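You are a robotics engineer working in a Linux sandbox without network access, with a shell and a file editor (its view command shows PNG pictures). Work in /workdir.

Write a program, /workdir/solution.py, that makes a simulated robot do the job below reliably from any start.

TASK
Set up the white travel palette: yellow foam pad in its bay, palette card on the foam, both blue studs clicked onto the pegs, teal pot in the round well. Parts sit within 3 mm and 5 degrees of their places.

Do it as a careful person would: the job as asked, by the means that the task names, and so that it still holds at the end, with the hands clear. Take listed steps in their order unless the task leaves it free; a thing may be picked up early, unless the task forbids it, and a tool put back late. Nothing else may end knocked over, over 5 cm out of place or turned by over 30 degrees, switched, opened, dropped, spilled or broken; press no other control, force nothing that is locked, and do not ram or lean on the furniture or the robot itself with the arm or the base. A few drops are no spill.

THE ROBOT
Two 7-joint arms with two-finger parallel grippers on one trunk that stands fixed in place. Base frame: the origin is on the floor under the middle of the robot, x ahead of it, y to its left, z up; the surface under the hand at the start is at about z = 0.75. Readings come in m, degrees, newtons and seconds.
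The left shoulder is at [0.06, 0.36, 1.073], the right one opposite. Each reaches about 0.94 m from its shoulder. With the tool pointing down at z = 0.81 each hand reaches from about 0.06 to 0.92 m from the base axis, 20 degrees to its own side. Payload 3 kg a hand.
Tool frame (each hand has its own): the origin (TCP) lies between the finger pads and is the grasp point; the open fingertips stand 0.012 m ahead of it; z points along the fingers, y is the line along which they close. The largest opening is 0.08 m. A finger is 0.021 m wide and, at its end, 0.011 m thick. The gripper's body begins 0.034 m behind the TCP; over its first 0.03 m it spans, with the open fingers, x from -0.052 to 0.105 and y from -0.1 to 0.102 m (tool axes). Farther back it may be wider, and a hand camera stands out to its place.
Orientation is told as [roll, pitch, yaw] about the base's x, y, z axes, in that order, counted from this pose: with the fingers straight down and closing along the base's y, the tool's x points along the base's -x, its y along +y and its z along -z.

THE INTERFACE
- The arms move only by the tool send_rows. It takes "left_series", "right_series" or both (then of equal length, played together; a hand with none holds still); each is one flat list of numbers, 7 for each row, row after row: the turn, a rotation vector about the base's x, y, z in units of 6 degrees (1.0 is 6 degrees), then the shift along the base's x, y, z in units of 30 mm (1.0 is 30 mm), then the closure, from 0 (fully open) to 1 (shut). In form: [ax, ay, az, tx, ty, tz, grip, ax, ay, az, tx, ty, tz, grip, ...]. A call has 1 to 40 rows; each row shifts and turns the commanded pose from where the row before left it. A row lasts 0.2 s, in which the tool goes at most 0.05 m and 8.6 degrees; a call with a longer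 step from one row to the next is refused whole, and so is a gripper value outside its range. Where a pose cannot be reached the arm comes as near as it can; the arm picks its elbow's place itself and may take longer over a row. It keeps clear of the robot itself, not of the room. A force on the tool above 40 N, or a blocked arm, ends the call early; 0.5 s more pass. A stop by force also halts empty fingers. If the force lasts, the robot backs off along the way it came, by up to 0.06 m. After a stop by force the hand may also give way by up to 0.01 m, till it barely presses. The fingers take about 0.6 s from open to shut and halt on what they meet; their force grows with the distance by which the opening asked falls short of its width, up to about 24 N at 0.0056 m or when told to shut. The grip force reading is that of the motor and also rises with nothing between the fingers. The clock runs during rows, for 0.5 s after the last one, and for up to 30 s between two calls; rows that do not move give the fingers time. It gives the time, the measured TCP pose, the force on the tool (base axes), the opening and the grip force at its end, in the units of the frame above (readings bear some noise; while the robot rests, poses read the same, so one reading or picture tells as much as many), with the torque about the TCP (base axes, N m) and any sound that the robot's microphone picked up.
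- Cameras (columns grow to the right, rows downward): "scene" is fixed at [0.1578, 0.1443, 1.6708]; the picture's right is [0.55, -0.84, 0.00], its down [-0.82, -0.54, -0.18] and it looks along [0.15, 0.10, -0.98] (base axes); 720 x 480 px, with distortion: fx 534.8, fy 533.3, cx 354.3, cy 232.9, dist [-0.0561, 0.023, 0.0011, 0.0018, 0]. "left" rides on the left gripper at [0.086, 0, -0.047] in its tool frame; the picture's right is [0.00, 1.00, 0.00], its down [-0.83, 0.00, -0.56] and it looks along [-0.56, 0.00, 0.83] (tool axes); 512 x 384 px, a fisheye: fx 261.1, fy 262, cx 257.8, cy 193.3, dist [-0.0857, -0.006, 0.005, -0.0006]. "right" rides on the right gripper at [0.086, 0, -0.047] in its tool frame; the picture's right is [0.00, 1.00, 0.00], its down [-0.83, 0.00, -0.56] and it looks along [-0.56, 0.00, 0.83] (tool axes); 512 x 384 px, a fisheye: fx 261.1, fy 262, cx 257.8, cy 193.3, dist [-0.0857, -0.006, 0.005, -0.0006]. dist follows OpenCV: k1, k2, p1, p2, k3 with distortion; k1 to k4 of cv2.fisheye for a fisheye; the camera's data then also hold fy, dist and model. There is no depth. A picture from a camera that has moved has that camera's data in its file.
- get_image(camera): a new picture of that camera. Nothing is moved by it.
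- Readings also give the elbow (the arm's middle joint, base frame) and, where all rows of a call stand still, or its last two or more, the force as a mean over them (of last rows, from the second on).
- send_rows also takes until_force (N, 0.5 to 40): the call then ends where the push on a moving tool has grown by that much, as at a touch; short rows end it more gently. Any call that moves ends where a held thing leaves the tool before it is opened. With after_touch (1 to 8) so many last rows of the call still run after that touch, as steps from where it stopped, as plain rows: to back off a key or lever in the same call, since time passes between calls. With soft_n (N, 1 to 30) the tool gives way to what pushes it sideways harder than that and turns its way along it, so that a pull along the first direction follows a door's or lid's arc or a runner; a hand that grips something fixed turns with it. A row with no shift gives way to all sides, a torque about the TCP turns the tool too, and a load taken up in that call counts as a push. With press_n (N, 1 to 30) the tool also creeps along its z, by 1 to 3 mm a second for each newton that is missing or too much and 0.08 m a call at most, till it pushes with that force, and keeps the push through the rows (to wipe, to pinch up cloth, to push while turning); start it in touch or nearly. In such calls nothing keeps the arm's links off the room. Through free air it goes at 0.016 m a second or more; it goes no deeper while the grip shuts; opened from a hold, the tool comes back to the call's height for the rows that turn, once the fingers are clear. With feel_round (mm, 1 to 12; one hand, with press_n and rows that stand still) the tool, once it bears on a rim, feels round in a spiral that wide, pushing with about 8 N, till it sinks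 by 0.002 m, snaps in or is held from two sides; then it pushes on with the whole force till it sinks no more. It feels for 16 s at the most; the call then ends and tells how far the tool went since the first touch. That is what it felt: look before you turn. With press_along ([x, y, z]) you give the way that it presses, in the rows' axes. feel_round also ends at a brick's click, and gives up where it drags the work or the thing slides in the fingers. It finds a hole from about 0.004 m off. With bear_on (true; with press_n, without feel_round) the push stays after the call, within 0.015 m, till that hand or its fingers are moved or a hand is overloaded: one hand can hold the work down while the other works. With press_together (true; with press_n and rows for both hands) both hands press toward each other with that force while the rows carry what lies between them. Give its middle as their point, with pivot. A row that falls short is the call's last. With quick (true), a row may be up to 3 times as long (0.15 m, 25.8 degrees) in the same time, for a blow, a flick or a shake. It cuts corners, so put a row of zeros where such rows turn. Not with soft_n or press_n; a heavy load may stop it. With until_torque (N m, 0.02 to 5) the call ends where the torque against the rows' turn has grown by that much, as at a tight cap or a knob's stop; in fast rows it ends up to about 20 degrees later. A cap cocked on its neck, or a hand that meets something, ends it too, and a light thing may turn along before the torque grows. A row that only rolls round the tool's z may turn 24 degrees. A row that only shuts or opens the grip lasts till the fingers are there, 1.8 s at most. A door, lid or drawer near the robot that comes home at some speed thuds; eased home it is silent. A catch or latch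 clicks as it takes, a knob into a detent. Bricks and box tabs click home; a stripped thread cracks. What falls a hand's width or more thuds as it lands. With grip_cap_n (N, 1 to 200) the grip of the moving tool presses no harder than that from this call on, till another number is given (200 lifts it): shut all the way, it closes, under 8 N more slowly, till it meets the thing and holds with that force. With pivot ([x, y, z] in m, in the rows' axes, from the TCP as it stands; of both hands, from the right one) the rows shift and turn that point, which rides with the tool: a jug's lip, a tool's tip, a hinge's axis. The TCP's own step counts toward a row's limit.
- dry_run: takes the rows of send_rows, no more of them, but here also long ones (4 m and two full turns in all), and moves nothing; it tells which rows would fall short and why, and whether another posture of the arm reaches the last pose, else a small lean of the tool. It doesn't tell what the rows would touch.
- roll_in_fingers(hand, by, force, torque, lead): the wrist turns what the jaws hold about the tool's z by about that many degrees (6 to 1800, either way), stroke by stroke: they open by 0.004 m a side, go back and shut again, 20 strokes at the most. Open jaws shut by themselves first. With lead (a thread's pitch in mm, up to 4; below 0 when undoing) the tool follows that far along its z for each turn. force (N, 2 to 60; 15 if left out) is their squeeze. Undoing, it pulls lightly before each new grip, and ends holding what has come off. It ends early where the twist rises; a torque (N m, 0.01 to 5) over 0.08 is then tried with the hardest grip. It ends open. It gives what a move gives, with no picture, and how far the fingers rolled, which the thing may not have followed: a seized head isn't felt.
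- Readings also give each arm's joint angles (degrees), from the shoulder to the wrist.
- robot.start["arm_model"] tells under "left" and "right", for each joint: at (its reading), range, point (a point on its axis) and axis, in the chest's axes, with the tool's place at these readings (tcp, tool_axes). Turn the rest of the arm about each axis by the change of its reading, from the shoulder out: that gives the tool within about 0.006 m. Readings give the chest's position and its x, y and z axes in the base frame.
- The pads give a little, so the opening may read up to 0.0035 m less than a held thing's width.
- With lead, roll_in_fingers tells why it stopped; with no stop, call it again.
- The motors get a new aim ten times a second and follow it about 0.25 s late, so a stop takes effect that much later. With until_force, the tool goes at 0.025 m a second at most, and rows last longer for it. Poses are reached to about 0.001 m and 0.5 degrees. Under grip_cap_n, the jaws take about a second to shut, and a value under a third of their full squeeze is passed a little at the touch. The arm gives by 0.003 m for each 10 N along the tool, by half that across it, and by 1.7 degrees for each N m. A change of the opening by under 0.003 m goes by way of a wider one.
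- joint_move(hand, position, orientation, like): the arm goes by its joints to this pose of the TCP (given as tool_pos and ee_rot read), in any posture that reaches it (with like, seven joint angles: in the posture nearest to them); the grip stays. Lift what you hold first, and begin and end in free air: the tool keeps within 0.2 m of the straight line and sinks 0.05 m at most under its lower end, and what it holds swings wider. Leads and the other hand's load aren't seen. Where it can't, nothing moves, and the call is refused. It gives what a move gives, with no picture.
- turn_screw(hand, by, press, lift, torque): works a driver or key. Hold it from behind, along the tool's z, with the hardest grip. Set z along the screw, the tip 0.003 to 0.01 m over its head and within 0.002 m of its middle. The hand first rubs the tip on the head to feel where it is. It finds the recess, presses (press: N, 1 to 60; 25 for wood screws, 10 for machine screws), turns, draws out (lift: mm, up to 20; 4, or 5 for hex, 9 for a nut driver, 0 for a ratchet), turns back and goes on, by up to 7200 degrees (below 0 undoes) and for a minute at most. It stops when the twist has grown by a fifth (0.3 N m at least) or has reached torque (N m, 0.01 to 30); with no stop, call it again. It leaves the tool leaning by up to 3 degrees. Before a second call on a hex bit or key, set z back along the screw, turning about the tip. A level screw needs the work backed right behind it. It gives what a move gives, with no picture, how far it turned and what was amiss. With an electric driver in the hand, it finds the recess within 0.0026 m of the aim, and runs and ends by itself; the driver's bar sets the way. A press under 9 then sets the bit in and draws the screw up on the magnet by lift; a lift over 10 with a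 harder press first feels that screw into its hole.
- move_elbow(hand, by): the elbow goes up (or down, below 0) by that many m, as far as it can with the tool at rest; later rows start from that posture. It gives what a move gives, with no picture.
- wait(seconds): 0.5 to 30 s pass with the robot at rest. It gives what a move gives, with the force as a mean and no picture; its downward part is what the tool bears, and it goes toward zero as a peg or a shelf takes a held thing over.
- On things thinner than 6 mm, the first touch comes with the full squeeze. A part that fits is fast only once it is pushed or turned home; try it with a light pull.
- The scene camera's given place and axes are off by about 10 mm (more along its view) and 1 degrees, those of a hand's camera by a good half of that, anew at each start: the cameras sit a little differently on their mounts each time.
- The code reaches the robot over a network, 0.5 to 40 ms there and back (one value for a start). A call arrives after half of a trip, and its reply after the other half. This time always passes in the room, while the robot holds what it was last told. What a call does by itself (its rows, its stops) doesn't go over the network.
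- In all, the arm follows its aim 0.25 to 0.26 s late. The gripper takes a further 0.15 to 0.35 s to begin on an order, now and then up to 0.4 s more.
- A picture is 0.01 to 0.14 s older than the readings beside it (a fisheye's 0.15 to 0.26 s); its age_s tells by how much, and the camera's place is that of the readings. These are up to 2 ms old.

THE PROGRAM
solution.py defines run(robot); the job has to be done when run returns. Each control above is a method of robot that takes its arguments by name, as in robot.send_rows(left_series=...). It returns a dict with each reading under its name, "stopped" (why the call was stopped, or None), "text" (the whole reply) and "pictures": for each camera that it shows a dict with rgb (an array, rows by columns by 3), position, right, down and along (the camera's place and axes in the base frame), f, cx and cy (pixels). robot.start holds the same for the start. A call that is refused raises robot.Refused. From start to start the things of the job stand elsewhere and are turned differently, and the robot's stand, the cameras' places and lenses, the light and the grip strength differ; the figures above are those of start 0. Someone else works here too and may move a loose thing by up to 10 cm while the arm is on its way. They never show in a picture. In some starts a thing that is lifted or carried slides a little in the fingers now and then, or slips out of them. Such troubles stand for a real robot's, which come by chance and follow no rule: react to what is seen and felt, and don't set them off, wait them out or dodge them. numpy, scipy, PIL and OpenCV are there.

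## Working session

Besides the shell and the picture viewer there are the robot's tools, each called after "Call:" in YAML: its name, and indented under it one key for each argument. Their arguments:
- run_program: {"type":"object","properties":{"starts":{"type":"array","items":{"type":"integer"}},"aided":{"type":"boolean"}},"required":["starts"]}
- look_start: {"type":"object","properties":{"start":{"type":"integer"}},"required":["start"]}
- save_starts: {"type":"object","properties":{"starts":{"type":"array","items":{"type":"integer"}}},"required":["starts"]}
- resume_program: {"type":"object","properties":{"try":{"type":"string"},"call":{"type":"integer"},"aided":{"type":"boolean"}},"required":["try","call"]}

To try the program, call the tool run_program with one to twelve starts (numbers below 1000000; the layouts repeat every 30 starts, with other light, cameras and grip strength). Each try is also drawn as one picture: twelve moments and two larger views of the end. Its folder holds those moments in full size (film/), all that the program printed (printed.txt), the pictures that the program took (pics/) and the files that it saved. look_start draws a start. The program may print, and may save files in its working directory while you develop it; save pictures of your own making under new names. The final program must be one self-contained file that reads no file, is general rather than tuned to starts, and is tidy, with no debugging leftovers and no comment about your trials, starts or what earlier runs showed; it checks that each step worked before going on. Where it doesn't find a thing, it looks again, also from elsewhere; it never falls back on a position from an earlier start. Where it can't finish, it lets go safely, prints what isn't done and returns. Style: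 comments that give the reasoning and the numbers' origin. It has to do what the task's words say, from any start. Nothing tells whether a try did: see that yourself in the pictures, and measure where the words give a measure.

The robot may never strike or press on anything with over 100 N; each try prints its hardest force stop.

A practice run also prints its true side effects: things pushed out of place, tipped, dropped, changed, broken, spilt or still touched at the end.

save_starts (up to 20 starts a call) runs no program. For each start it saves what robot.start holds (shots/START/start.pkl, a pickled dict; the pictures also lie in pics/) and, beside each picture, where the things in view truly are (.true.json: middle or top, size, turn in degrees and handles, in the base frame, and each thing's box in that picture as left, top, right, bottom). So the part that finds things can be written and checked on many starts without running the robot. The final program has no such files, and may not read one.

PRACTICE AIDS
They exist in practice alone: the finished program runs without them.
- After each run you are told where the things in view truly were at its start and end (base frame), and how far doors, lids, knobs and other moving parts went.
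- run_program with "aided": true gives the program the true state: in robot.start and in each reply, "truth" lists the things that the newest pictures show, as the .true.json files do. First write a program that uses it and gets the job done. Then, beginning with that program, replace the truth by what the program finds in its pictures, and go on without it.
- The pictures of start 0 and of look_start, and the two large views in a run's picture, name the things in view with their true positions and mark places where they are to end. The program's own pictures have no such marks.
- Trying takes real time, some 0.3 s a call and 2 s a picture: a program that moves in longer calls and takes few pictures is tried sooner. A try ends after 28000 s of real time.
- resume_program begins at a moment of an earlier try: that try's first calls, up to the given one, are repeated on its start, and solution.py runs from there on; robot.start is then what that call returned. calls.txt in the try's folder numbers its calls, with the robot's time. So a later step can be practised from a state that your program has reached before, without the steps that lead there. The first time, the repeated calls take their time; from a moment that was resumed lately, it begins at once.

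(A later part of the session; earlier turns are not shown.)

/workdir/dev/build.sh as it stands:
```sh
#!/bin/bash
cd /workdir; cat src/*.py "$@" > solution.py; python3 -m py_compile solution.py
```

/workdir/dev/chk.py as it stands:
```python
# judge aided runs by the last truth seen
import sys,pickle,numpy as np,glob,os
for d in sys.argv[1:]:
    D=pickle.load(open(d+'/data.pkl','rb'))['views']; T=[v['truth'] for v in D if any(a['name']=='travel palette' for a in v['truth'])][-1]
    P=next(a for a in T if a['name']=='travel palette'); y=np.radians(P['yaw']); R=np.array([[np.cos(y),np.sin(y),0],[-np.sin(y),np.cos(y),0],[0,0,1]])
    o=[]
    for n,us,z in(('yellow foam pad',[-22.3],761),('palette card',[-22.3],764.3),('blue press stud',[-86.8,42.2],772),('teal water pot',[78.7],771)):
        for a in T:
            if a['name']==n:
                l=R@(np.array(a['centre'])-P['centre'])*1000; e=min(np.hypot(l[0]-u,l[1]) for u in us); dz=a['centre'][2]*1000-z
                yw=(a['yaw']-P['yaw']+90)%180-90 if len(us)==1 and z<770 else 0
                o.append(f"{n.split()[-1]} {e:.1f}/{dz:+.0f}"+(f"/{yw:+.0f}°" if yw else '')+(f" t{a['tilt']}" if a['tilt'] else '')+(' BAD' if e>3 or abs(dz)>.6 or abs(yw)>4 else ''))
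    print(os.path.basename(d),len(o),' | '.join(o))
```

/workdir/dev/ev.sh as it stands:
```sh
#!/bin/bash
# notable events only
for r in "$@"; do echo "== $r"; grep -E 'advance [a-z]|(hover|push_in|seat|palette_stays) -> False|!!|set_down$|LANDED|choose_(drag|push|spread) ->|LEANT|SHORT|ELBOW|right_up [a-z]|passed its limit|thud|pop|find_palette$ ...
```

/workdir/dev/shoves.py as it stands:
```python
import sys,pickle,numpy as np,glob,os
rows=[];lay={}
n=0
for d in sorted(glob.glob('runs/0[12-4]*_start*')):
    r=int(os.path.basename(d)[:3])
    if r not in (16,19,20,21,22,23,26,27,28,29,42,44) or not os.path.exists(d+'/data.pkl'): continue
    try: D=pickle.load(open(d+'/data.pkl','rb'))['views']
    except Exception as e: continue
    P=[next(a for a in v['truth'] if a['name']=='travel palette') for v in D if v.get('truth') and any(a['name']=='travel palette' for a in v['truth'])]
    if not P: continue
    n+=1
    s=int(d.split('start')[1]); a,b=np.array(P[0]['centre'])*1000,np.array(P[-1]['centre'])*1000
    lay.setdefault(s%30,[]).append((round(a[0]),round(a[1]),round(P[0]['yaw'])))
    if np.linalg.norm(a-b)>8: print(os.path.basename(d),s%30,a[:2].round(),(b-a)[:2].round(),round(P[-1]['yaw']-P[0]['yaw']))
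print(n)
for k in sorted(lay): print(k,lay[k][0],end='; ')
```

```bash
cd /workdir && cat dev/log.py && cat dev/d6.py
```

```text
# ======== dev logging ========
import pickle as _pk, time as _tm, traceback as _tb
np.set_printoptions(suppress=True,linewidth=200,precision=2)
_L=open('log.txt','w'); _S=dict(views=[],truth=[],t=0,depth=0,tag='')
def _log(*a): print(f"[{_S['t']:6.1f}]"+"  "*_S['depth'],*a,file=_L,flush=True)
_NM={'palette':'travel palette','foam pad':'yellow foam pad','card':'palette card','stud':'blue press stud','pot':'teal water pot','pad rest':'pad rest','lid':'palette lid','cutting mat':'work mat'}
def _d(t):
    if t is None or isinstance(t,(bool,np.bool_,str)): return str(t)
    if isinstance(t,(tuple,list)): return '('+', '.join(_d(a) for a in t)+')'
    if isinstance(t,Kind): return t.name
    if not isinstance(t,Thing):
        try: return str(np.round(t*1000,1)) if np.ndim(t)<2 else ''
        except Exception: return '?'
    if t.kind is None: return f"tool{(t.p*1000).round(1)} yaw {yaw_and_lean(t.p,t.R)[0]:.0f} lean {slope(t.R[:,2]):.1f} st {stretch(t.p,t.R):.3f}"
    s=f"{t.kind.name}{(t.p*1000).round(1)} y{bearing(t.R[:,0]):.1f} p{np.degrees(np.arcsin(t.R[2,0])):.1f} r{np.degrees(np.arcsin(t.R[2,1])):.1f}{' FLIPPED' if t.tilt>90 else ''} m{t.match:.2f}"
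    c=[a for a in _S['truth'] if a['name']==_NM.get(t.kind.name)]
    if c:
        a=min(c,key=lambda a:np.linalg.norm(t.middle-a['centre'])); s+=f" ERR{((t.middle-a['centre'])*1000).round(1)} {0 if t.kind.is_round else wrap(bearing(t.R[:,0])-a['yaw'],90):.1f}"
    return s
def _wrap(cls,name,after=None,quiet=False):
    f=getattr(cls,name) if cls else globals()[name]
    def g(*a,**k):
        if not quiet: _log(name,*[_d(x) for x in a if not isinstance(x,(Job,Bench,Arm,list,View))])
        _S['depth']+=1; old=_S['tag']; _S['tag']=name
        try: r=f(*a,**k)
        except Exception as e:
            if not hasattr(e,'told'): e.told=1; _log('!!',type(e).__name__,'in',name,e)
            raise
        finally: _S['depth']-=1; _S['tag']=old
        if after: after(r,*a)
        elif r is not None: _log(name,'->',_d(r))
        return r
    if cls: setattr(cls,name,g)
    else: globals()[name]=g
_read=Arm.read
def _rd(self,reply):
    _read(self,reply); self.force=np.array(reply["left_force"]); _S['t']=reply.get('time_s',0)
    if 'out of reach' in reply['text']: _log('SHORT',[l for l in reply['text'].split('\n') if 'out of reach' in l][0][60:170],(self.p*1000).round(1),'st',round(stretch(self.p,self.R),3),reply['left_joint angles'])
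    for l in reply['text'].split('\n'):
        if 'leant' in l: _log('LEANT',l,(self.p*1000).round(1))
    if reply['stopped'] or reply.get('heard'): _log('*',str(reply['stopped'])[:70],reply.get('heard',''),(self.p*1000).round(1),reply["left_force"],'w',round(self.width*1000,1))
Arm.read=_rd
def _look(self):
    r=self.robot.get_image(camera='left'); v=View(self,r['pictures']['left']['rgb']); _S['truth']=r.get('truth',[])
    _S['views'].append(dict(tag=_S['tag'],pic=r['pictures']['left'],p=self.arm.p,R=self.arm.R,width=self.arm.width,held=self.arm.held and (self.arm.held.kind.name,self.arm.held.p,self.arm.held.R),truth=_S['truth'],mount=(self.mount.p,self.mount.R),cast=self.cast))
    if _S['tag']!='views': _log('picture',len(_S['views'])-1)
    return v
Eye.look=_look
_fit=fit
def fit(*a,**k):
    r=_fit(*a,**k)
    if _S['tag'] in ('inspect','pick','place','measure','calibrate','orient_palette','drag') and (r.match>.15 or _S['tag']!='inspect'): _log('fit',_d(r))
    return r
_wrap(Bench,'views',lambda r,*a:_log('pictures',len(_S['views'])-len(r),'..',len(_S['views'])-1),True)
_wrap(Bench,'calibrate',lambda r,b:_log('level',round(b.level*1000,2),'mount',b.eye.mount.p*1000,'cast',b.eye.cast))
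_wrap(Bench,'survey',lambda r,b,*a:[_log('  ',_d(t)) for t in b.things])
_wrap(Bench,'inspect',lambda r,b:_log('seated',[k[:14] for k in b.seated]))
for n in ('find_bleached_foam','find_palette','likeness','close_up','orient_palette','feel','palette_stays'): _wrap(Bench,n)
_wrap(Job,'measure',lambda r,j,*a:_log('held',(j.arm.held.p*1000).round(1),np.degrees(np.arcsin(j.arm.held.R[:2,2])).round(1),'w',round(j.arm.width*1000,1)),True)
_wrap(Arm,'settle',lambda r,a,p,R,*x:_log('settle',r,(a.p*1000).round(1),((a.p-p)*1000).round(1),Rot.from_matrix(a.R@R.T).as_rotvec(degrees=True)),True)
_wrap(Arm,'jaws',lambda r,a,w,*x:_log('jaws',round(w*1000,1),'->',round(a.width*1000,1),'at',(a.p*1000).round(1),a.force),True)
for n in [n for n in vars(Job) if not n.startswith('_') and n not in ('tool','missing','check_hold','look','measure','tool_for','underside','best_way','work','loose_parts')]: _wrap(Job,n)
_wrap(None,'choose_grip'); _wrap(None,'choose_drag'); _wrap(None,'choose_push'); _wrap(None,'choose_spread')
_re=Arm.reset_elbow
def _relb(s):
    if abs(s.swing)>60: _log('ELBOW',s.swing)
    _re(s)
Arm.reset_elbow=_relb
_trv=Arm.travel
def _travel(s,p,R,height=CRUISE,step=.04,via=()):
    if _S['tag']=='carry': _log('height',round(height*1000),'via',[(q[:2]*1000).round() for q,_ in via])
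    return _trv(s,p,R,height,step,via)
Arm.travel=_travel
# checkpoints for resume_program
import os as _os, json as _js
_adv=Job.advance
def _enc(t): return None if t is None else (t.kind.name if t.kind else None,t.p,t.R,t.match)
_K={k.name:k for k in (PALETTE,FOAM,CARD,STUD,POT,REST,LID,MAT)}
def _dec(e): return None if e is None else Thing(_K.get(e[0]),e[1],e[2],e[3])
def _advance(self,name):
    b=self.bench; n=_S['calls']; _S.setdefault('names',[]).append(name)
    if _S['names'].count(name)>_S.get('most',12): raise Stuck('dev guard')
    _log('=== checkpoint call',n)
    return _adv(self,name)
Job.advance=_advance
_S['calls']=0
class _Count:
    def __init__(s,r): s.__dict__['r']=r
    def __getattr__(s,k):
        v=getattr(s.r,k)
        if k in('start','Refused'): return v
        def f(*a,**kw):
            _S['calls']+=1; return v(*a,**kw)
        return f
_run=run
def run(robot):
    t0=_tm.time(); robot=_Count(robot)
    try: (globals().get('experiment') or _run)(robot)
    except BaseException:
        _tb.print_exc(file=_L); _L.flush(); print(_tb.format_exc()[-300:])
    finally:
        _pk.dump(dict(views=_S['views']),open('data.pkl','wb')); print('pictures',len(_S['views']),'robot s',_S['t'],'real s',round(_tm.time()-t0))

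# experiment: lay the card along the edge of the lid, the rest or the palette; only the sheets are done
_rng=np.random.default_rng(); _left=[3]; _last={}; _base={}; _force=[False]
_look0=Eye.look
def _look1(s):
    v=_look0(s)
    for a in _S['truth']:
        if a['name'] in ('palette lid','pad rest','travel palette','teal water pot','work mat'): _last[a['name']]=(np.array(a['centre']),a['yaw'],a['tilt'])
    for k,v_ in _last.items(): _base.setdefault(k,v_)
    return v
Eye.look=_look1
def _moved(): return ' '.join(f"{k.split()[-1]} {np.linalg.norm(v[0]-_base[k][0])*1000:.0f}/{wrap(v[1]-_base[k][1]):.0f}" for k,v in _last.items() if np.linalg.norm(v[0]-_base[k][0])>.002)
def _true():
    c=[a for a in _S['truth'] if a['name']=='palette card']
    return c and f"{(np.array(c[0]['centre'])*1000).round()} tilt {c[0]['tilt']} yaw {c[0]['yaw']}"
_hover=Job.hover
def _lean(self,seat):
    b=self.bench
    if seat.kind is CARD and _left[0]:
        _left[0]-=1; _S['names']=[]; self.shifts=0; _force[0]=_left[0]==1
        for _ in range(3000):
            t=[b.palette,*b.parts(REST),*b.parts(LID),*b.parts(LID),*b.parts(LID)]; t=t[_rng.integers(len(t))]
            pts,nrm=t.kind.outline; i=_rng.integers(len(pts)); n=t.R@nrm[i]
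            where=Thing(CARD,(t.at(pts[i])+n*(27-_rng.uniform(2,14))*MM)*FLAT+(b.level+.0165)*UP,turn(UP,bearing(n)+90+_rng.normal(0,5)))
            where=b and self.best_way(where)[0]; tool=self.tool_for(where)
            face=where.at(lattice(.116,.056,.005)); others=[o for o in b.everything() if o is not t and o.kind is not FOAM]
            if b.top(face,others).max()<b.level+.001 and b.amid(face) and reachable(tool.p,tool.R) and b.clearance(tool.at(hand_points(.07,.054)))>0: break
        else: return _hover(self,seat)
        self.carry(tool); self.arm.touch(tool.p+.002*UP-self.arm.p)
        self.arm.jaws(.07); self.arm.held=None; self.arm.rise(.05); self.eye.look(); _base.clear()
        _log('#### LAID on',t.kind.name,_true(),'FORCED' if _force[0] else ''); raise Lost
    return _hover(self,seat)
Job.hover=_lean
_cd=choose_drag
def choose_drag(b,t):
    r=_cd(b,t); _S['how']='drag'; return (*r[:2],r[2] and not _force[0])
_cs=choose_spread
def choose_spread(b,t):
    r=_cs(b,t); _log('choose_spread',_d(r))
    if r: _S['how']='spread'
    return r
_shift=Job.shift
def _sh(self,thing):
    _S['how']='push'; _shift(self,thing); self.arm.move(self.arm.aim_p+.05*UP); self.eye.look()
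    _log('####',_S['how'],_true())
Job.shift=_sh
_pick=Job.pick
def _pk2(self,thing,*a):
    try: _pick(self,thing,*a)
    except Lost:
        if thing.kind is CARD: _log('#### miss',f'r{np.degrees(np.arcsin(thing.R[2,1])):.0f}')
        raise
    if thing.kind is CARD: _log('#### picked; moved:',_moved())
Job.pick=_pk2
_miss=Job.missing
Job.missing=lambda s:[n for n in _miss(s) if 'stud' not in n and 'pot' not in n]
```

```bash
cd /workdir && dev/build.sh dev/log.py && diff -r src dev/src_044 && echo same
```

```text
same
```

Call:
run_program:
  starts: [606,607,612,613,614,615,616,617,620,621,622,623]
  aided: true

```text
start 606: the program ran to its end; ended at 449 s after 229 calls; force stops 0; side effects: none; picture: runs/045_start606/film.png
truly, at the start (base frame, m): travel palette middle [0.629, 0.164, 0.761], turned -88.0 degrees; yellow foam pad middle [0.768, 0.196, 0.754], turned 152.0 degrees; palette card middle [0.758, 0.207, 0.75], turned -72.0 degrees; teal water pot middle [0.759, 0.035, 0.765], turned 127.0 degrees; blue press stud middle [0.588, 0.387, 0.757], turned -173.0 degrees; blue press stud middle [0.626, 0.317, 0.757], turned 100.0 degrees; pad rest middle [0.7, 0.392, 0.757], turned -90.0 degrees; round battlement middle [0.49, 0.628, 0.749], turned 0.0 degrees
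truly, at the end (base frame, m): travel palette middle [0.628, 0.164, 0.761], turned -88.0 degrees; yellow foam pad middle [0.627, 0.187, 0.761], turned 92.0 degrees; palette card middle [0.627, 0.187, 0.764], turned -88.0 degrees; teal water pot middle [0.63, 0.085, 0.771], turned 122.0 degrees; blue press stud middle [0.625, 0.25, 0.772], turned 174.0 degrees; blue press stud middle [0.63, 0.122, 0.772], turned 95.0 degrees; pad rest middle [0.7, 0.392, 0.757], turned -90.0 degrees; model altar middle [0.915, 0.09, 0.766], turned -118.0 degrees; work mat middle [0.945, 0.01, 0.751], turned -90.0 degrees; model crate middle [0.9, -0.085, 0.767], turned -78.0 degrees; model tower middle [1.005, 0.105, 0.788], turned -90.0 degrees
truly, parts that move: top desk drawer unit drawer slides from 0 (shut) to 315 (open) mm: 0 at the start, 0 to 0 on the way, 0 at the end; second desk drawer unit drawer slides from 0 (shut) to 315 (open) mm: 0 at the start, 0 to 0 on the way, 0 at the end; third desk drawer unit drawer slides from 0 (shut) to 315 (open) mm: 0 at the start, 0 to 0 on the way, 0 at the end
pictures 57 robot s 449.3 real s 513

start 607: the program ran to its end; ended at 775 s after 349 calls; force stops 0; side effects: none; picture: runs/045_start607/film.png
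truly, at the start (base frame, m): travel palette middle [0.697, 0.094, 0.761], turned -98.0 degrees; yellow foam pad middle [0.767, 0.313, 0.767], turned -176.0 degrees; palette card middle [0.799, 0.393, 0.758], turned -69.0 degrees; teal water pot middle [0.785, 0.119, 0.765], turned 112.0 degrees; blue press stud middle [0.691, 0.24, 0.757], turned 98.0 degrees; blue press stud middle [0.831, 0.013, 0.757], turned -137.0 degrees; pad rest middle [0.715, 0.347, 0.757], turned -89.0 degrees; round battlement middle [0.54, 0.578, 0.749], turned 0.0 degrees
truly, at the end (base frame, m): travel palette middle [0.708, 0.003, 0.761], turned -98.0 degrees; yellow foam pad middle [0.711, 0.025, 0.761], turned 82.0 degrees; palette card middle [0.711, 0.024, 0.764], turned -99.0 degrees; teal water pot middle [0.695, -0.075, 0.771], turned 104.0 degrees; blue press stud middle [0.701, -0.039, 0.772], turned 81.0 degrees; blue press stud middle [0.72, 0.088, 0.772], turned -175.0 degrees; model barrel middle [0.928, -0.062, 0.77], turned -90.0 degrees; model altar middle [0.965, 0.04, 0.766], turned -118.0 degrees; work mat middle [0.995, -0.04, 0.751], turned -90.0 degrees; model wall middle [1.025, -0.038, 0.77], turned -66.0 degrees; pad rest middle [0.715, 0.347, 0.757], turned -89.0 degrees; model tower middle [1.055, 0.055, 0.788], turned -90.0 degrees; model pillar middle [1.06, -0.125, 0.779], turned -65.0 degrees
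truly, parts that move: top desk drawer unit drawer slides from 0 (shut) to 315 (open) mm: 0 at the start, 0 to 0 on the way, 0 at the end; second desk drawer unit drawer slides from 0 (shut) to 315 (open) mm: 0 at the start, 0 to 0 on the way, 0 at the end; third desk drawer unit drawer slides from 0 (shut) to 315 (open) mm: 0 at the start, 0 to 0 on the way, 0 at the end
pictures 103 robot s 774.7 real s 975

start 612: the program ran to its end; ended at 506 s after 253 calls; force stops 0; side effects: none; picture: runs/045_start612/film.png
truly, at the start (base frame, m): travel palette middle [0.641, 0.167, 0.761], turned 82.0 degrees; yellow foam pad middle [0.819, 0.228, 0.76], turned 85.0 degrees; palette card middle [0.841, 0.285, 0.761], turned -177.0 degrees; teal water pot middle [0.775, 0.049, 0.765], turned 75.0 degrees; blue press stud middle [0.673, 0.305, 0.757], turned 113.0 degrees; blue press stud middle [0.779, 0.134, 0.757], turned 179.0 degrees; pad rest middle [0.7, 0.392, 0.757], turned -90.0 degrees; round battlement middle [0.49, 0.628, 0.749], turned 0.0 degrees; blue capped turret middle [0.414, 0.69, 0.761], turned 0.0 degrees; model barrel middle [0.878, -0.012, 0.77], turned -90.0 degrees; short castle wall middle [0.492, 0.728, 0.761], turned 94.0 degrees; model crate middle [0.9, -0.085, 0.767], turned -78.0 degrees
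truly, at the end (base frame, m): travel palette middle [0.641, 0.167, 0.761], turned 82.0 degrees; yellow foam pad middle [0.638, 0.145, 0.761], turned 82.0 degrees; palette card middle [0.638, 0.147, 0.765], turned 82.0 degrees; teal water pot middle [0.653, 0.245, 0.771], turned 73.0 degrees; blue press stud middle [0.629, 0.082, 0.772], turned 99.0 degrees; blue press stud middle [0.647, 0.209, 0.772], turned -175.0 degrees; pad rest middle [0.7, 0.392, 0.757], turned -90.0 degrees; model altar middle [0.915, 0.09, 0.766], turned -118.0 degrees; model barrel middle [0.878, -0.012, 0.77], turned -90.0 degrees; work mat middle [0.945, 0.01, 0.751], turned -90.0 degrees; model crate middle [0.9, -0.085, 0.767], turned -78.0 degrees; model tower middle [1.005, 0.105, 0.788], turned -90.0 degrees; model wall middle [0.975, 0.012, 0.77], turned -66.0 degrees
truly, parts that move: top desk drawer unit drawer slides from 0 (shut) to 315 (open) mm: 0 at the start, 0 to 0 on the way, 0 at the end; second desk drawer unit drawer slides from 0 (shut) to 315 (open) mm: 0 at the start, 0 to 0 on the way, 0 at the end
pictures 71 robot s 506.0 real s 603

start 613: the program ran to its end; ended at 732 s after 317 calls; force stops 0; side effects: none; picture: runs/045_start613/film.png
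truly, at the start (base frame, m): travel palette middle [0.656, 0.145, 0.761], turned -90.0 degrees; yellow foam pad middle [0.776, 0.279, 0.761], turned -107.0 degrees; palette card middle [0.841, 0.141, 0.759], turned 2.0 degrees; teal water pot middle [0.601, 0.31, 0.765], turned -155.0 degrees; blue press stud middle [0.572, 0.062, 0.757], turned 124.0 degrees; blue press stud middle [0.731, -0.024, 0.757], turned 63.0 degrees; round battlement middle [0.49, 0.578, 0.749], turned 0.0 degrees; pad rest middle [0.7, 0.342, 0.757], turned -90.0 degrees; blue capped turret middle [0.414, 0.64, 0.761], turned 0.0 degrees; model barrel middle [0.878, -0.062, 0.77], turned -90.0 degrees; short castle wall middle [0.492, 0.678, 0.761], turned 94.0 degrees; model crate middle [0.9, -0.135, 0.767], turned -78.0 degrees; gate pier middle [0.418, 0.71, 0.767], turned 7.0 degrees; bottle cap middle [0.895, -0.315, 0.808], turned -82.0 degrees; light flesh paint bottle middle [0.895, -0.315, 0.784], turned -82.0 degrees; model altar middle [0.915, 0.04, 0.766], turned -118.0 degrees
truly, at the end (base frame, m): travel palette middle [0.656, 0.146, 0.761], turned -90.0 degrees; yellow foam pad middle [0.656, 0.168, 0.761], turned -90.0 degrees; palette card middle [0.657, 0.167, 0.764], turned -89.0 degrees; teal water pot middle [0.656, 0.067, 0.771], turned -163.0 degrees; blue press stud middle [0.656, 0.232, 0.772], turned 138.0 degrees; blue press stud middle [0.656, 0.104, 0.772], turned 63.0 degrees; pad rest middle [0.7, 0.342, 0.757], turned -90.0 degrees; model altar middle [0.917, 0.029, 0.766], turned -116.0 degrees; model barrel middle [0.883, -0.074, 0.77], turned -88.0 degrees; palette lid middle [0.953, 0.306, 0.756], turned -88.0 degrees; model tower middle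 [1.006, 0.048, 0.788], turned -88.0 degrees; work mat middle [0.95, -0.05, 0.751], turned -88.0 degrees
truly, parts that move: top desk drawer unit drawer slides from 0 (shut) to 315 (open) mm: 0 at the start, 0 to 0 on the way, 0 at the end; second desk drawer unit drawer slides from 0 (shut) to 315 (open) mm: 0 at the start, 0 to 0 on the way, 0 at the end; third desk drawer unit drawer slides from 0 (shut) to 315 (open) mm: 0 at the start, 0 to 0 on the way, 0 at the end
pictures 88 robot s 732.2 real s 908

start 614: the program ran to its end; ended at 478 s after 221 calls; force stops 0; side effects: none; picture: runs/045_start614/film.png
truly, at the start (base frame, m): travel palette middle [0.64, 0.186, 0.761], turned -95.0 degrees; yellow foam pad middle [0.805, 0.362, 0.761], turned 169.0 degrees; palette card middle [0.733, 0.486, 0.758], turned 46.0 degrees; teal water pot middle [0.78, 0.271, 0.765], turned -128.0 degrees; blue press stud middle [0.558, 0.38, 0.757], turned -26.0 degrees; blue press stud middle [0.778, 0.188, 0.757], turned 105.0 degrees; round battlement middle [0.44, 0.628, 0.749], turned 0.0 degrees; blue capped turret middle [0.364, 0.69, 0.761], turned 0.0 degrees; short castle wall middle [0.442, 0.728, 0.761], turned 94.0 degrees; pad rest middle [0.663, 0.394, 0.757], turned -85.0 degrees; model barrel middle [0.828, -0.012, 0.77], turned -90.0 degrees; gate pier middle [0.368, 0.76, 0.767], turned 7.0 degrees; model crate middle [0.85, -0.085, 0.767], turned -78.0 degrees; model altar middle [0.865, 0.09, 0.766], turned -118.0 degrees; work mat middle [0.895, 0.01, 0.751], turned -90.0 degrees; model wall middle [0.925, 0.012, 0.77], turned -66.0 degrees
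truly, at the end (base frame, m): travel palette middle [0.64, 0.187, 0.761], turned -95.0 degrees; yellow foam pad middle [0.643, 0.208, 0.761], turned 85.0 degrees; palette card middle [0.643, 0.209, 0.764], turned -95.0 degrees; teal water pot middle [0.634, 0.108, 0.771], turned -140.0 degrees; blue press stud middle [0.648, 0.272, 0.772], turned -31.0 degrees; blue press stud middle [0.637, 0.145, 0.772], turned 100.0 degrees; pad rest middle [0.663, 0.394, 0.757], turned -85.0 degrees; model altar middle [0.865, 0.09, 0.766], turned -118.0 degrees; model barrel middle [0.828, -0.012, 0.77], turned -90.0 degrees; model tower middle [0.955, 0.105, 0.788], turned -90.0 degrees; work mat middle [0.895, 0.01, 0.751], turned -90.0 degrees; model wall middle [0.925, 0.012, 0.77], turned -66.0 degrees; model crate middle [0.85, -0.085, 0.767], turned -78.0 degrees; palette lid middle [0.937, 0.362, 0.756], turned -91.0 degrees
truly, parts that move: top desk drawer unit drawer slides from 0 (shut) to 315 (open) mm: 0 at the start, 0 to 0 on the way, 0 at the end; second desk drawer unit drawer slides from 0 (shut) to 315 (open) mm: 0 at the start, 0 to 0 on the way, 0 at the end; third desk drawer unit drawer slides from 0 (shut) to 315 (open) mm: 0 at the start, 0 to 0 on the way, 0 at the end
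pictures 63 robot s 478.4 real s 578

start 615: the program ran to its end; ended at 638 s after 321 calls; force stops 0; side effects: none; picture: runs/045_start615/film.png
truly, at the start (base frame, m): travel palette middle [0.642, 0.182, 0.761], turned 93.0 degrees; yellow foam pad middle [0.76, 0.35, 0.768], turned 94.0 degrees; palette card middle [0.761, 0.369, 0.764], turned 59.0 degrees; teal water pot middle [0.754, 0.154, 0.765], turned -95.0 degrees; blue press stud middle [0.788, 0.24, 0.757], turned -8.0 degrees; blue press stud middle [0.738, 0.023, 0.757], turned -135.0 degrees; round battlement middle [0.49, 0.628, 0.749], turned 0.0 degrees
truly, at the end (base frame, m): travel palette middle [0.642, 0.182, 0.761], turned 93.0 degrees; yellow foam pad middle [0.643, 0.16, 0.761], turned 93.0 degrees; palette card middle [0.642, 0.16, 0.764], turned 93.0 degrees; teal water pot middle [0.638, 0.262, 0.771], turned -132.0 degrees; blue press stud middle [0.646, 0.096, 0.772], turned -12.0 degrees; blue press stud middle [0.64, 0.224, 0.772], turned -117.0 degrees; pad rest middle [0.7, 0.392, 0.757], turned -90.0 degrees; model altar middle [0.915, 0.09, 0.766], turned -118.0 degrees; model barrel middle [0.878, -0.012, 0.77], turned -90.0 degrees; work mat middle [0.945, 0.01, 0.751], turned -90.0 degrees; palette lid middle [0.95, 0.365, 0.756], turned -89.0 degrees; model tower middle [1.005, 0.105, 0.788], turned -90.0 degrees; model crate middle [0.9, -0.085, 0.767], turned -78.0 degrees; model wall middle [0.975, 0.012, 0.77], turned -66.0 degrees
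truly, parts that move: top desk drawer unit drawer slides from 0 (shut) to 315 (open) mm: 0 at the start, 0 to 0 on the way, 0 at the end; second desk drawer unit drawer slides from 0 (shut) to 315 (open) mm: 0 at the start, 0 to 0 on the way, 0 at the end
pictures 93 robot s 637.8 real s 740

start 616: the program ran to its end; ended at 766 s after 325 calls; force stops 0; side effects: none; picture: runs/045_start616/film.png
truly, at the start (base frame, m): travel palette middle [0.642, 0.147, 0.761], turned -90.0 degrees; yellow foam pad middle [0.718, 0.336, 0.767], turned -14.0 degrees; palette card middle [0.833, 0.366, 0.758], turned -93.0 degrees; teal water pot middle [0.776, 0.231, 0.765], turned -139.0 degrees; blue press stud middle [0.623, 0.38, 0.757], turned -136.0 degrees; blue press stud middle [0.732, 0.059, 0.757], turned -120.0 degrees; round battlement middle [0.49, 0.578, 0.749], turned 0.0 degrees; model barrel middle [0.878, -0.062, 0.77], turned -90.0 degrees; blue capped turret middle [0.414, 0.64, 0.761], turned 0.0 degrees; model crate middle [0.9, -0.135, 0.767], turned -78.0 degrees; short castle wall middle [0.492, 0.678, 0.761], turned 94.0 degrees; model altar middle [0.915, 0.04, 0.766], turned -118.0 degrees; gate pier middle [0.418, 0.71, 0.767], turned 7.0 degrees; castle base middle [0.24, 0.645, 0.752], turned 0.0 degrees; work mat middle [0.945, -0.04, 0.751], turned -90.0 degrees; model wall middle [0.975, -0.038, 0.77], turned -66.0 degrees
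truly, at the end (base frame, m): travel palette middle [0.641, 0.147, 0.761], turned -90.0 degrees; yellow foam pad middle [0.641, 0.17, 0.761], turned -90.0 degrees; palette card middle [0.641, 0.169, 0.764], turned -90.0 degrees; teal water pot middle [0.642, 0.069, 0.771], turned -147.0 degrees; blue press stud middle [0.641, 0.233, 0.772], turned -150.0 degrees; blue press stud middle [0.641, 0.105, 0.772], turned -127.0 degrees; pad rest middle [0.722, 0.367, 0.757], turned -92.0 degrees; model altar middle [0.915, 0.04, 0.766], turned -118.0 degrees; model barrel middle [0.878, -0.062, 0.77], turned -90.0 degrees; work mat middle [0.945, -0.04, 0.751], turned -90.0 degrees; model tower middle [1.005, 0.055, 0.788], turned -90.0 degrees
truly, parts that move: top desk drawer unit drawer slides from 0 (shut) to 315 (open) mm: 0 at the start, 0 to 0 on the way, 0 at the end; second desk drawer unit drawer slides from 0 (shut) to 315 (open) mm: 0 at the start, 0 to 0 on the way, 0 at the end
pictures 94 robot s 766.3 real s 962

start 617: the program ran to its end; ended at 460 s after 228 calls; force stops 0; side effects: none; picture: runs/045_start617/film.png
truly, at the start (base frame, m): travel palette middle [0.372, 0.079, 0.761], turned -83.0 degrees; yellow foam pad middle [0.407, 0.289, 0.761], turned 152.0 degrees; palette card middle [0.567, 0.263, 0.762], turned -37.0 degrees; teal water pot middle [0.476, 0.11, 0.765], turned 134.0 degrees; blue press stud middle [0.289, 0.133, 0.757], turned 60.0 degrees; blue press stud middle [0.416, -0.06, 0.757], turned 61.0 degrees; model barrel middle [0.578, -0.062, 0.77], turned -90.0 degrees; model altar middle [0.615, 0.04, 0.766], turned -118.0 degrees; pad rest middle [0.406, 0.364, 0.757], turned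 -100.0 degrees; model tower middle [0.705, 0.055, 0.788], turned -90.0 degrees; model wall middle [0.675, -0.038, 0.77], turned -66.0 degrees; work mat middle [0.645, -0.04, 0.751], turned -90.0 degrees; model crate middle [0.6, -0.135, 0.767], turned -78.0 degrees; model pillar middle [0.71, -0.125, 0.779], turned -65.0 degrees; palette lid middle [0.665, 0.281, 0.756], turned -93.0 degrees; round battlement middle [0.19, 0.578, 0.749], turned 0.0 degrees
truly, at the end (base frame, m): travel palette middle [0.371, 0.08, 0.761], turned -83.0 degrees; yellow foam pad middle [0.368, 0.101, 0.761], turned 97.0 degrees; palette card middle [0.369, 0.102, 0.764], turned -82.0 degrees; teal water pot middle [0.381, 0.002, 0.771], turned 126.0 degrees; blue press stud middle [0.36, 0.165, 0.772], turned 67.0 degrees; blue press stud middle [0.377, 0.038, 0.772], turned 62.0 degrees; model altar middle [0.615, 0.04, 0.766], turned -118.0 degrees; model barrel middle [0.578, -0.062, 0.77], turned -90.0 degrees; pad rest middle [0.406, 0.364, 0.757], turned -100.0 degrees; bottle cap middle [0.595, -0.315, 0.808], turned -82.0 degrees; light flesh paint bottle middle [0.595, -0.315, 0.784], turned -82.0 degrees; work mat middle [0.645, -0.04, 0.751], turned -90.0 degrees; model crate middle [0.6, -0.135, 0.767], turned -78.0 degrees; model tower middle [0.705, 0.055, 0.788], turned -90.0 degrees; model wall middle [0.675, -0.038, 0.77], turned -66.0 degrees; palette lid middle [0.665, 0.281, 0.756], turned -93.0 degrees
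truly, parts that move: top desk drawer unit drawer slides from 0 (shut) to 315 (open) mm: 0 at the start, 0 to 0 on the way, 0 at the end; second desk drawer unit drawer slides from 0 (shut) to 315 (open) mm: 0 at the start, 0 to 0 on the way, 0 at the end
pictures 57 robot s 460.5 real s 559

start 620: the program ran to its end; ended at 491 s after 242 calls; force stops 0; side effects: none; picture: runs/045_start620/film.png
truly, at the start (base frame, m): travel palette middle [0.59, 0.219, 0.761], turned -81.0 degrees; yellow foam pad middle [0.72, 0.289, 0.753], turned 2.0 degrees; palette card middle [0.609, 0.455, 0.764], turned 107.0 degrees; teal water pot middle [0.58, 0.034, 0.765], turned -132.0 degrees; blue press stud middle [0.706, 0.141, 0.757], turned -90.0 degrees; blue press stud middle [0.744, 0.363, 0.757], turned -66.0 degrees; model barrel middle [0.828, -0.012, 0.77], turned -90.0 degrees; model crate middle [0.85, -0.085, 0.767], turned -78.0 degrees; model altar middle [0.865, 0.09, 0.766], turned -118.0 degrees; pad rest middle [0.636, 0.414, 0.757], turned -98.0 degrees; round battlement middle [0.44, 0.628, 0.749], turned 0.0 degrees; work mat middle [0.895, 0.01, 0.751], turned -90.0 degrees; model wall middle [0.925, 0.012, 0.77], turned -66.0 degrees; blue capped turret middle [0.364, 0.69, 0.761], turned 0.0 degrees; model tower middle [0.955, 0.105, 0.788], turned -90.0 degrees; bottle cap middle [0.845, -0.265, 0.808], turned -82.0 degrees
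truly, at the end (base frame, m): travel palette middle [0.589, 0.219, 0.761], turned -81.0 degrees; yellow foam pad middle [0.586, 0.241, 0.761], turned -81.0 degrees; palette card middle [0.586, 0.242, 0.764], turned 99.0 degrees; teal water pot middle [0.602, 0.141, 0.771], turned -124.0 degrees; blue press stud middle [0.576, 0.304, 0.772], turned -83.0 degrees; blue press stud middle [0.596, 0.178, 0.772], turned -78.0 degrees; pad rest middle [0.636, 0.414, 0.757], turned -98.0 degrees; model altar middle [0.865, 0.09, 0.766], turned -118.0 degrees; model barrel middle [0.828, -0.012, 0.77], turned -90.0 degrees; palette lid middle [0.9, 0.365, 0.756], turned -89.0 degrees
truly, parts that move: top desk drawer unit drawer slides from 0 (shut) to 315 (open) mm: 0 at the start, 0 to 0 on the way, 0 at the end; second desk drawer unit drawer slides from 0 (shut) to 315 (open) mm: 0 at the start, 0 to 0 on the way, 0 at the end; third desk drawer unit drawer slides from 0 (shut) to 315 (open) mm: 0 at the start, 0 to 0 on the way, 0 at the end
pictures 70 robot s 490.7 real s 563

start 621: the program ran to its end; ended at 556 s after 280 calls; force stops 0; side effects: none; picture: runs/045_start621/film.png
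truly, at the start (base frame, m): travel palette middle [0.655, 0.117, 0.761], turned -95.0 degrees; yellow foam pad middle [0.642, 0.298, 0.766], turned 157.0 degrees; palette card middle [0.795, 0.375, 0.757], turned -176.0 degrees; teal water pot middle [0.745, 0.036, 0.765], turned 53.0 degrees; blue press stud middle [0.776, 0.232, 0.757], turned 81.0 degrees; blue press stud middle [0.749, 0.157, 0.757], turned -151.0 degrees; pad rest middle [0.65, 0.342, 0.757], turned -90.0 degrees; round battlement middle [0.44, 0.578, 0.749], turned 0.0 degrees; model barrel middle [0.828, -0.062, 0.77], turned -90.0 degrees; blue capped turret middle [0.364, 0.64, 0.761], turned 0.0 degrees; short castle wall middle [0.442, 0.678, 0.761], turned 94.0 degrees; model crate middle [0.85, -0.135, 0.767], turned -78.0 degrees; model altar middle [0.865, 0.04, 0.766], turned -118.0 degrees; work mat middle [0.895, -0.04, 0.751], turned -90.0 degrees; gate pier middle [0.368, 0.71, 0.767], turned 7.0 degrees; model wall middle [0.925, -0.038, 0.77], turned -66.0 degrees
truly, at the end (base frame, m): travel palette middle [0.654, 0.117, 0.761], turned -95.0 degrees; yellow foam pad middle [0.656, 0.14, 0.761], turned 85.0 degrees; palette card middle [0.656, 0.14, 0.764], turned 85.0 degrees; teal water pot middle [0.647, 0.038, 0.771], turned 63.0 degrees; blue press stud middle [0.651, 0.076, 0.772], turned 56.0 degrees; blue press stud middle [0.661, 0.203, 0.772], turned -173.0 degrees; pad rest middle [0.65, 0.342, 0.757], turned -90.0 degrees; model altar middle [0.865, 0.04, 0.766], turned -118.0 degrees; model barrel middle [0.828, -0.062, 0.77], turned -90.0 degrees; model tower middle [0.955, 0.055, 0.788], turned -90.0 degrees; work mat middle [0.895, -0.04, 0.751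], turned -90.0 degrees; model wall middle [0.925, -0.038, 0.77], turned -66.0 degrees; model crate middle [0.85, -0.135, 0.767], turned -78.0 degrees; palette lid middle [0.937, 0.296, 0.756], turned -92.0 degrees
truly, parts that move: top desk drawer unit drawer slides from 0 (shut) to 315 (open) mm: 0 at the start, 0 to 0 on the way, 0 at the end; second desk drawer unit drawer slides from 0 (shut) to 315 (open) mm: 0 at the start, 0 to 0 on the way, 0 at the end; third desk drawer unit drawer slides from 0 (shut) to 315 (open) mm: 0 at the start, 0 to 0 on the way, 0 at the end
pictures 77 robot s 556.2 real s 642

start 622: the program ran to its end; ended at 708 s after 291 calls; force stops 0; side effects: none; picture: runs/045_start622/film.png
truly, at the start (base frame, m): travel palette middle [0.631, 0.12, 0.761], turned -79.0 degrees; yellow foam pad middle [0.69, 0.315, 0.761], turned -26.0 degrees; palette card middle [0.734, 0.388, 0.762], turned -84.0 degrees; teal water pot middle [0.77, 0.135, 0.765], turned -101.0 degrees; blue press stud middle [0.772, 0.213, 0.757], turned 150.0 degrees; blue press stud middle [0.793, 0.055, 0.757], turned -25.0 degrees; pad rest middle [0.658, 0.399, 0.757], turned -83.0 degrees; round battlement middle [0.49, 0.628, 0.749], turned 0.0 degrees; blue capped turret middle [0.414, 0.69, 0.761], turned 0.0 degrees; short castle wall middle [0.492, 0.728, 0.761], turned 94.0 degrees
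truly, at the end (base frame, m): travel palette middle [0.631, 0.12, 0.761], turned -79.0 degrees; yellow foam pad middle [0.626, 0.141, 0.761], turned -79.0 degrees; palette card middle [0.627, 0.142, 0.764], turned -79.0 degrees; teal water pot middle [0.646, 0.043, 0.771], turned -92.0 degrees; blue press stud middle [0.615, 0.205, 0.772], turned 130.0 degrees; blue press stud middle [0.639, 0.079, 0.772], turned -36.0 degrees; pad rest middle [0.657, 0.399, 0.757], turned -83.0 degrees; model barrel middle [0.878, -0.012, 0.77], turned -90.0 degrees; model altar middle [0.915, 0.09, 0.766], turned -118.0 degrees; work mat middle [0.945, 0.01, 0.751], turned -90.0 degrees; model wall middle [0.975, 0.012, 0.77], turned -66.0 degrees; model tower middle [1.005, 0.105, 0.788], turned -90.0 degrees
truly, parts that move: top desk drawer unit drawer slides from 0 (shut) to 315 (open) mm: 0 at the start, 0 to 0 on the way, 0 at the end; second desk drawer unit drawer slides from 0 (shut) to 315 (open) mm: 0 at the start, 0 to 0 on the way, 0 at the end; third desk drawer unit drawer slides from 0 (shut) to 315 (open) mm: 0 at the start, 0 to 0 on the way, 0 at the end
pictures 88 robot s 708.2 real s 923

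start 623: the program ran to its end; ended at 695 s after 343 calls; force stops 0; side effects: none; picture: runs/045_start623/film.png
truly, at the start (base frame, m): travel palette middle [0.481, 0.283, 0.761], turned -92.0 degrees; yellow foam pad middle [0.701, 0.488, 0.763], turned 152.0 degrees; palette card middle [0.692, 0.324, 0.758], turned -74.0 degrees; teal water pot middle [0.496, 0.073, 0.765], turned 161.0 degrees; blue press stud middle [0.627, 0.199, 0.757], turned 83.0 degrees; blue press stud middle [0.516, 0.548, 0.757], turned 169.0 degrees; pad rest middle [0.55, 0.442, 0.757], turned -90.0 degrees; model barrel middle [0.728, 0.038, 0.77], turned -90.0 degrees; model crate middle [0.75, -0.035, 0.767], turned -78.0 degrees; bottle cap middle [0.745, -0.215, 0.808], turned -82.0 degrees; model altar middle [0.765, 0.14, 0.766], turned -118.0 degrees; light flesh paint bottle middle [0.745, -0.215, 0.784], turned -82.0 degrees; work mat middle [0.795, 0.06, 0.751], turned -90.0 degrees; round battlement middle [0.34, 0.678, 0.749], turned 0.0 degrees; model wall middle [0.825, 0.062, 0.77], turned -66.0 degrees
truly, at the end (base frame, m): travel palette middle [0.481, 0.282, 0.761], turned -92.0 degrees; yellow foam pad middle [0.482, 0.304, 0.761], turned 88.0 degrees; palette card middle [0.481, 0.304, 0.764], turned -92.0 degrees; teal water pot middle [0.478, 0.203, 0.771], turned 174.0 degrees; blue press stud middle [0.479, 0.24, 0.772], turned 82.0 degrees; blue press stud middle [0.483, 0.368, 0.772], turned 160.0 degrees; pad rest middle [0.55, 0.442, 0.757], turned -90.0 degrees; model altar middle [0.765, 0.14, 0.766], turned -118.0 degrees; model barrel middle [0.728, 0.038, 0.77], turned -90.0 degrees; palette lid middle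 [0.817, 0.417, 0.756], turned -90.0 degrees
truly, parts that move: top desk drawer unit drawer slides from 0 (shut) to 315 (open) mm: 0 at the start, 0 to 0 on the way, 0 at the end; second desk drawer unit drawer slides from 0 (shut) to 315 (open) mm: 0 at the start, 0 to 0 on the way, 0 at the end; third desk drawer unit drawer slides from 0 (shut) to 315 (open) mm: 0 at the start, 0 to 0 on the way, 0 at the end
pictures 98 robot s 694.9 real s 840
```

```bash
cd /workdir && python3 dev/chk.py runs/045_start* && W=700 dev/ev.sh $(cd runs; ls -d 045_*)
```

```text
045_start606 5 pad 0.7/+0 | card 0.7/-0 | stud 0.7/+0 | stud 0.6/+0 | pot 0.8/+0
045_start607 5 pad 0.1/+0 | card 1.1/-0/-1° | stud 1.1/+0 | stud 1.0/+0 | pot 2.0/+0
045_start612 5 pad 0.1/+0 | card 2.1/+1 BAD | stud 1.0/+0 | stud 0.2/+0 t2 | pot 1.0/+0
045_start613 5 pad 0.3/+0 | card 1.6/-0/+1° | stud 0.8/+0 | stud 0.2/+0 | pot 0.3/+0
045_start614 5 pad 1.6/+0 | card 1.1/-0 | stud 1.5/+0 | stud 0.7/+0 | pot 1.0/+0
045_start615 5 pad 0.3/+0 | card 1.2/-0 | stud 0.9/+0 | stud 0.3/+0 | pot 1.4/+0
045_start616 5 pad 0.7/+0 | card 0.3/-0 | stud 0.8/+0 | stud 0.2/+0 | pot 1.2/+0
045_start617 5 pad 1.2/+0 | card 0.7/-0/+1° | stud 1.2/+0 | stud 0.9/+0 | pot 0.4/+0
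045_start620 5 pad 0.5/+0 | card 1.1/-0 | stud 0.9/+0 | stud 0.8/+0 | pot 0.7/+0
045_start621 5 pad 0.8/+0 | card 0.8/-0 | stud 1.2/+0 | stud 0.7/+0 | pot 0.6/+0
045_start622 5 pad 1.2/+0 | card 0.3/-0 | stud 0.6/+0 | stud 0.4/+0 | pot 0.3/+0
045_start623 5 pad 0.4/+0 | card 0.8/-0 | stud 0.6/+0 | stud 1.3/+0 | pot 0.4/+0
== 045_start606
find_palette 76:foam 159:card 228:outer 312:inner 386:pot 

== 045_start607
find_palette find_palette 145:foam 228:card !reach_down 299:card push !advance 394:card 500:outer 587:inner !advance 624:inner 713:pot 

== 045_start612
find_palette 78:foam 157:card 215:outer 293:inner 367:pot SLIP !carry 439:pot 

== 045_start613
find_palette 84:foam ready_to_seat- 139:foam 225:card !pick 309:card push !advance 415:card 509:outer 587:inner 669:pot 

== 045_start614
find_palette 79:foam 159:card ready_to_seat- 206:card 271:outer 345:inner 419:pot 

== 045_start615
find_palette 78:foam 156:card !advance 194:card 269:outer !pick 334:outer 417:inner 498:pot SLIP !carry 572:pot 

== 045_start616
find_palette 79:foam 160:card !pick 250:card push !advance 354:card drag spread !advance 476:card 556:outer 634:inner 708:pot 

== 045_start617
find_palette ELBOW 80.7 88:foam 173:card 239:outer ELBOW 88.2 328:inner 401:pot 

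== 045_start620
find_palette 77:foam 153:card 213:outer 290:inner !pick 351:inner 434:pot 

== 045_start621
find_palette 112:foam 192:card SLIP !carry 264:card 340:outer 420:inner 496:pot 

== 045_start622
find_palette 77:foam ready_to_seat- 135:foam 215:card !pick 319:card push !advance 427:card 503:outer 572:inner 647:pot 

== 045_start623
find_palette 79:foam SLIP !carry 153:foam 239:card SLIP !carry 316:card !pick 387:card 478:outer 551:inner 634:pot 
```

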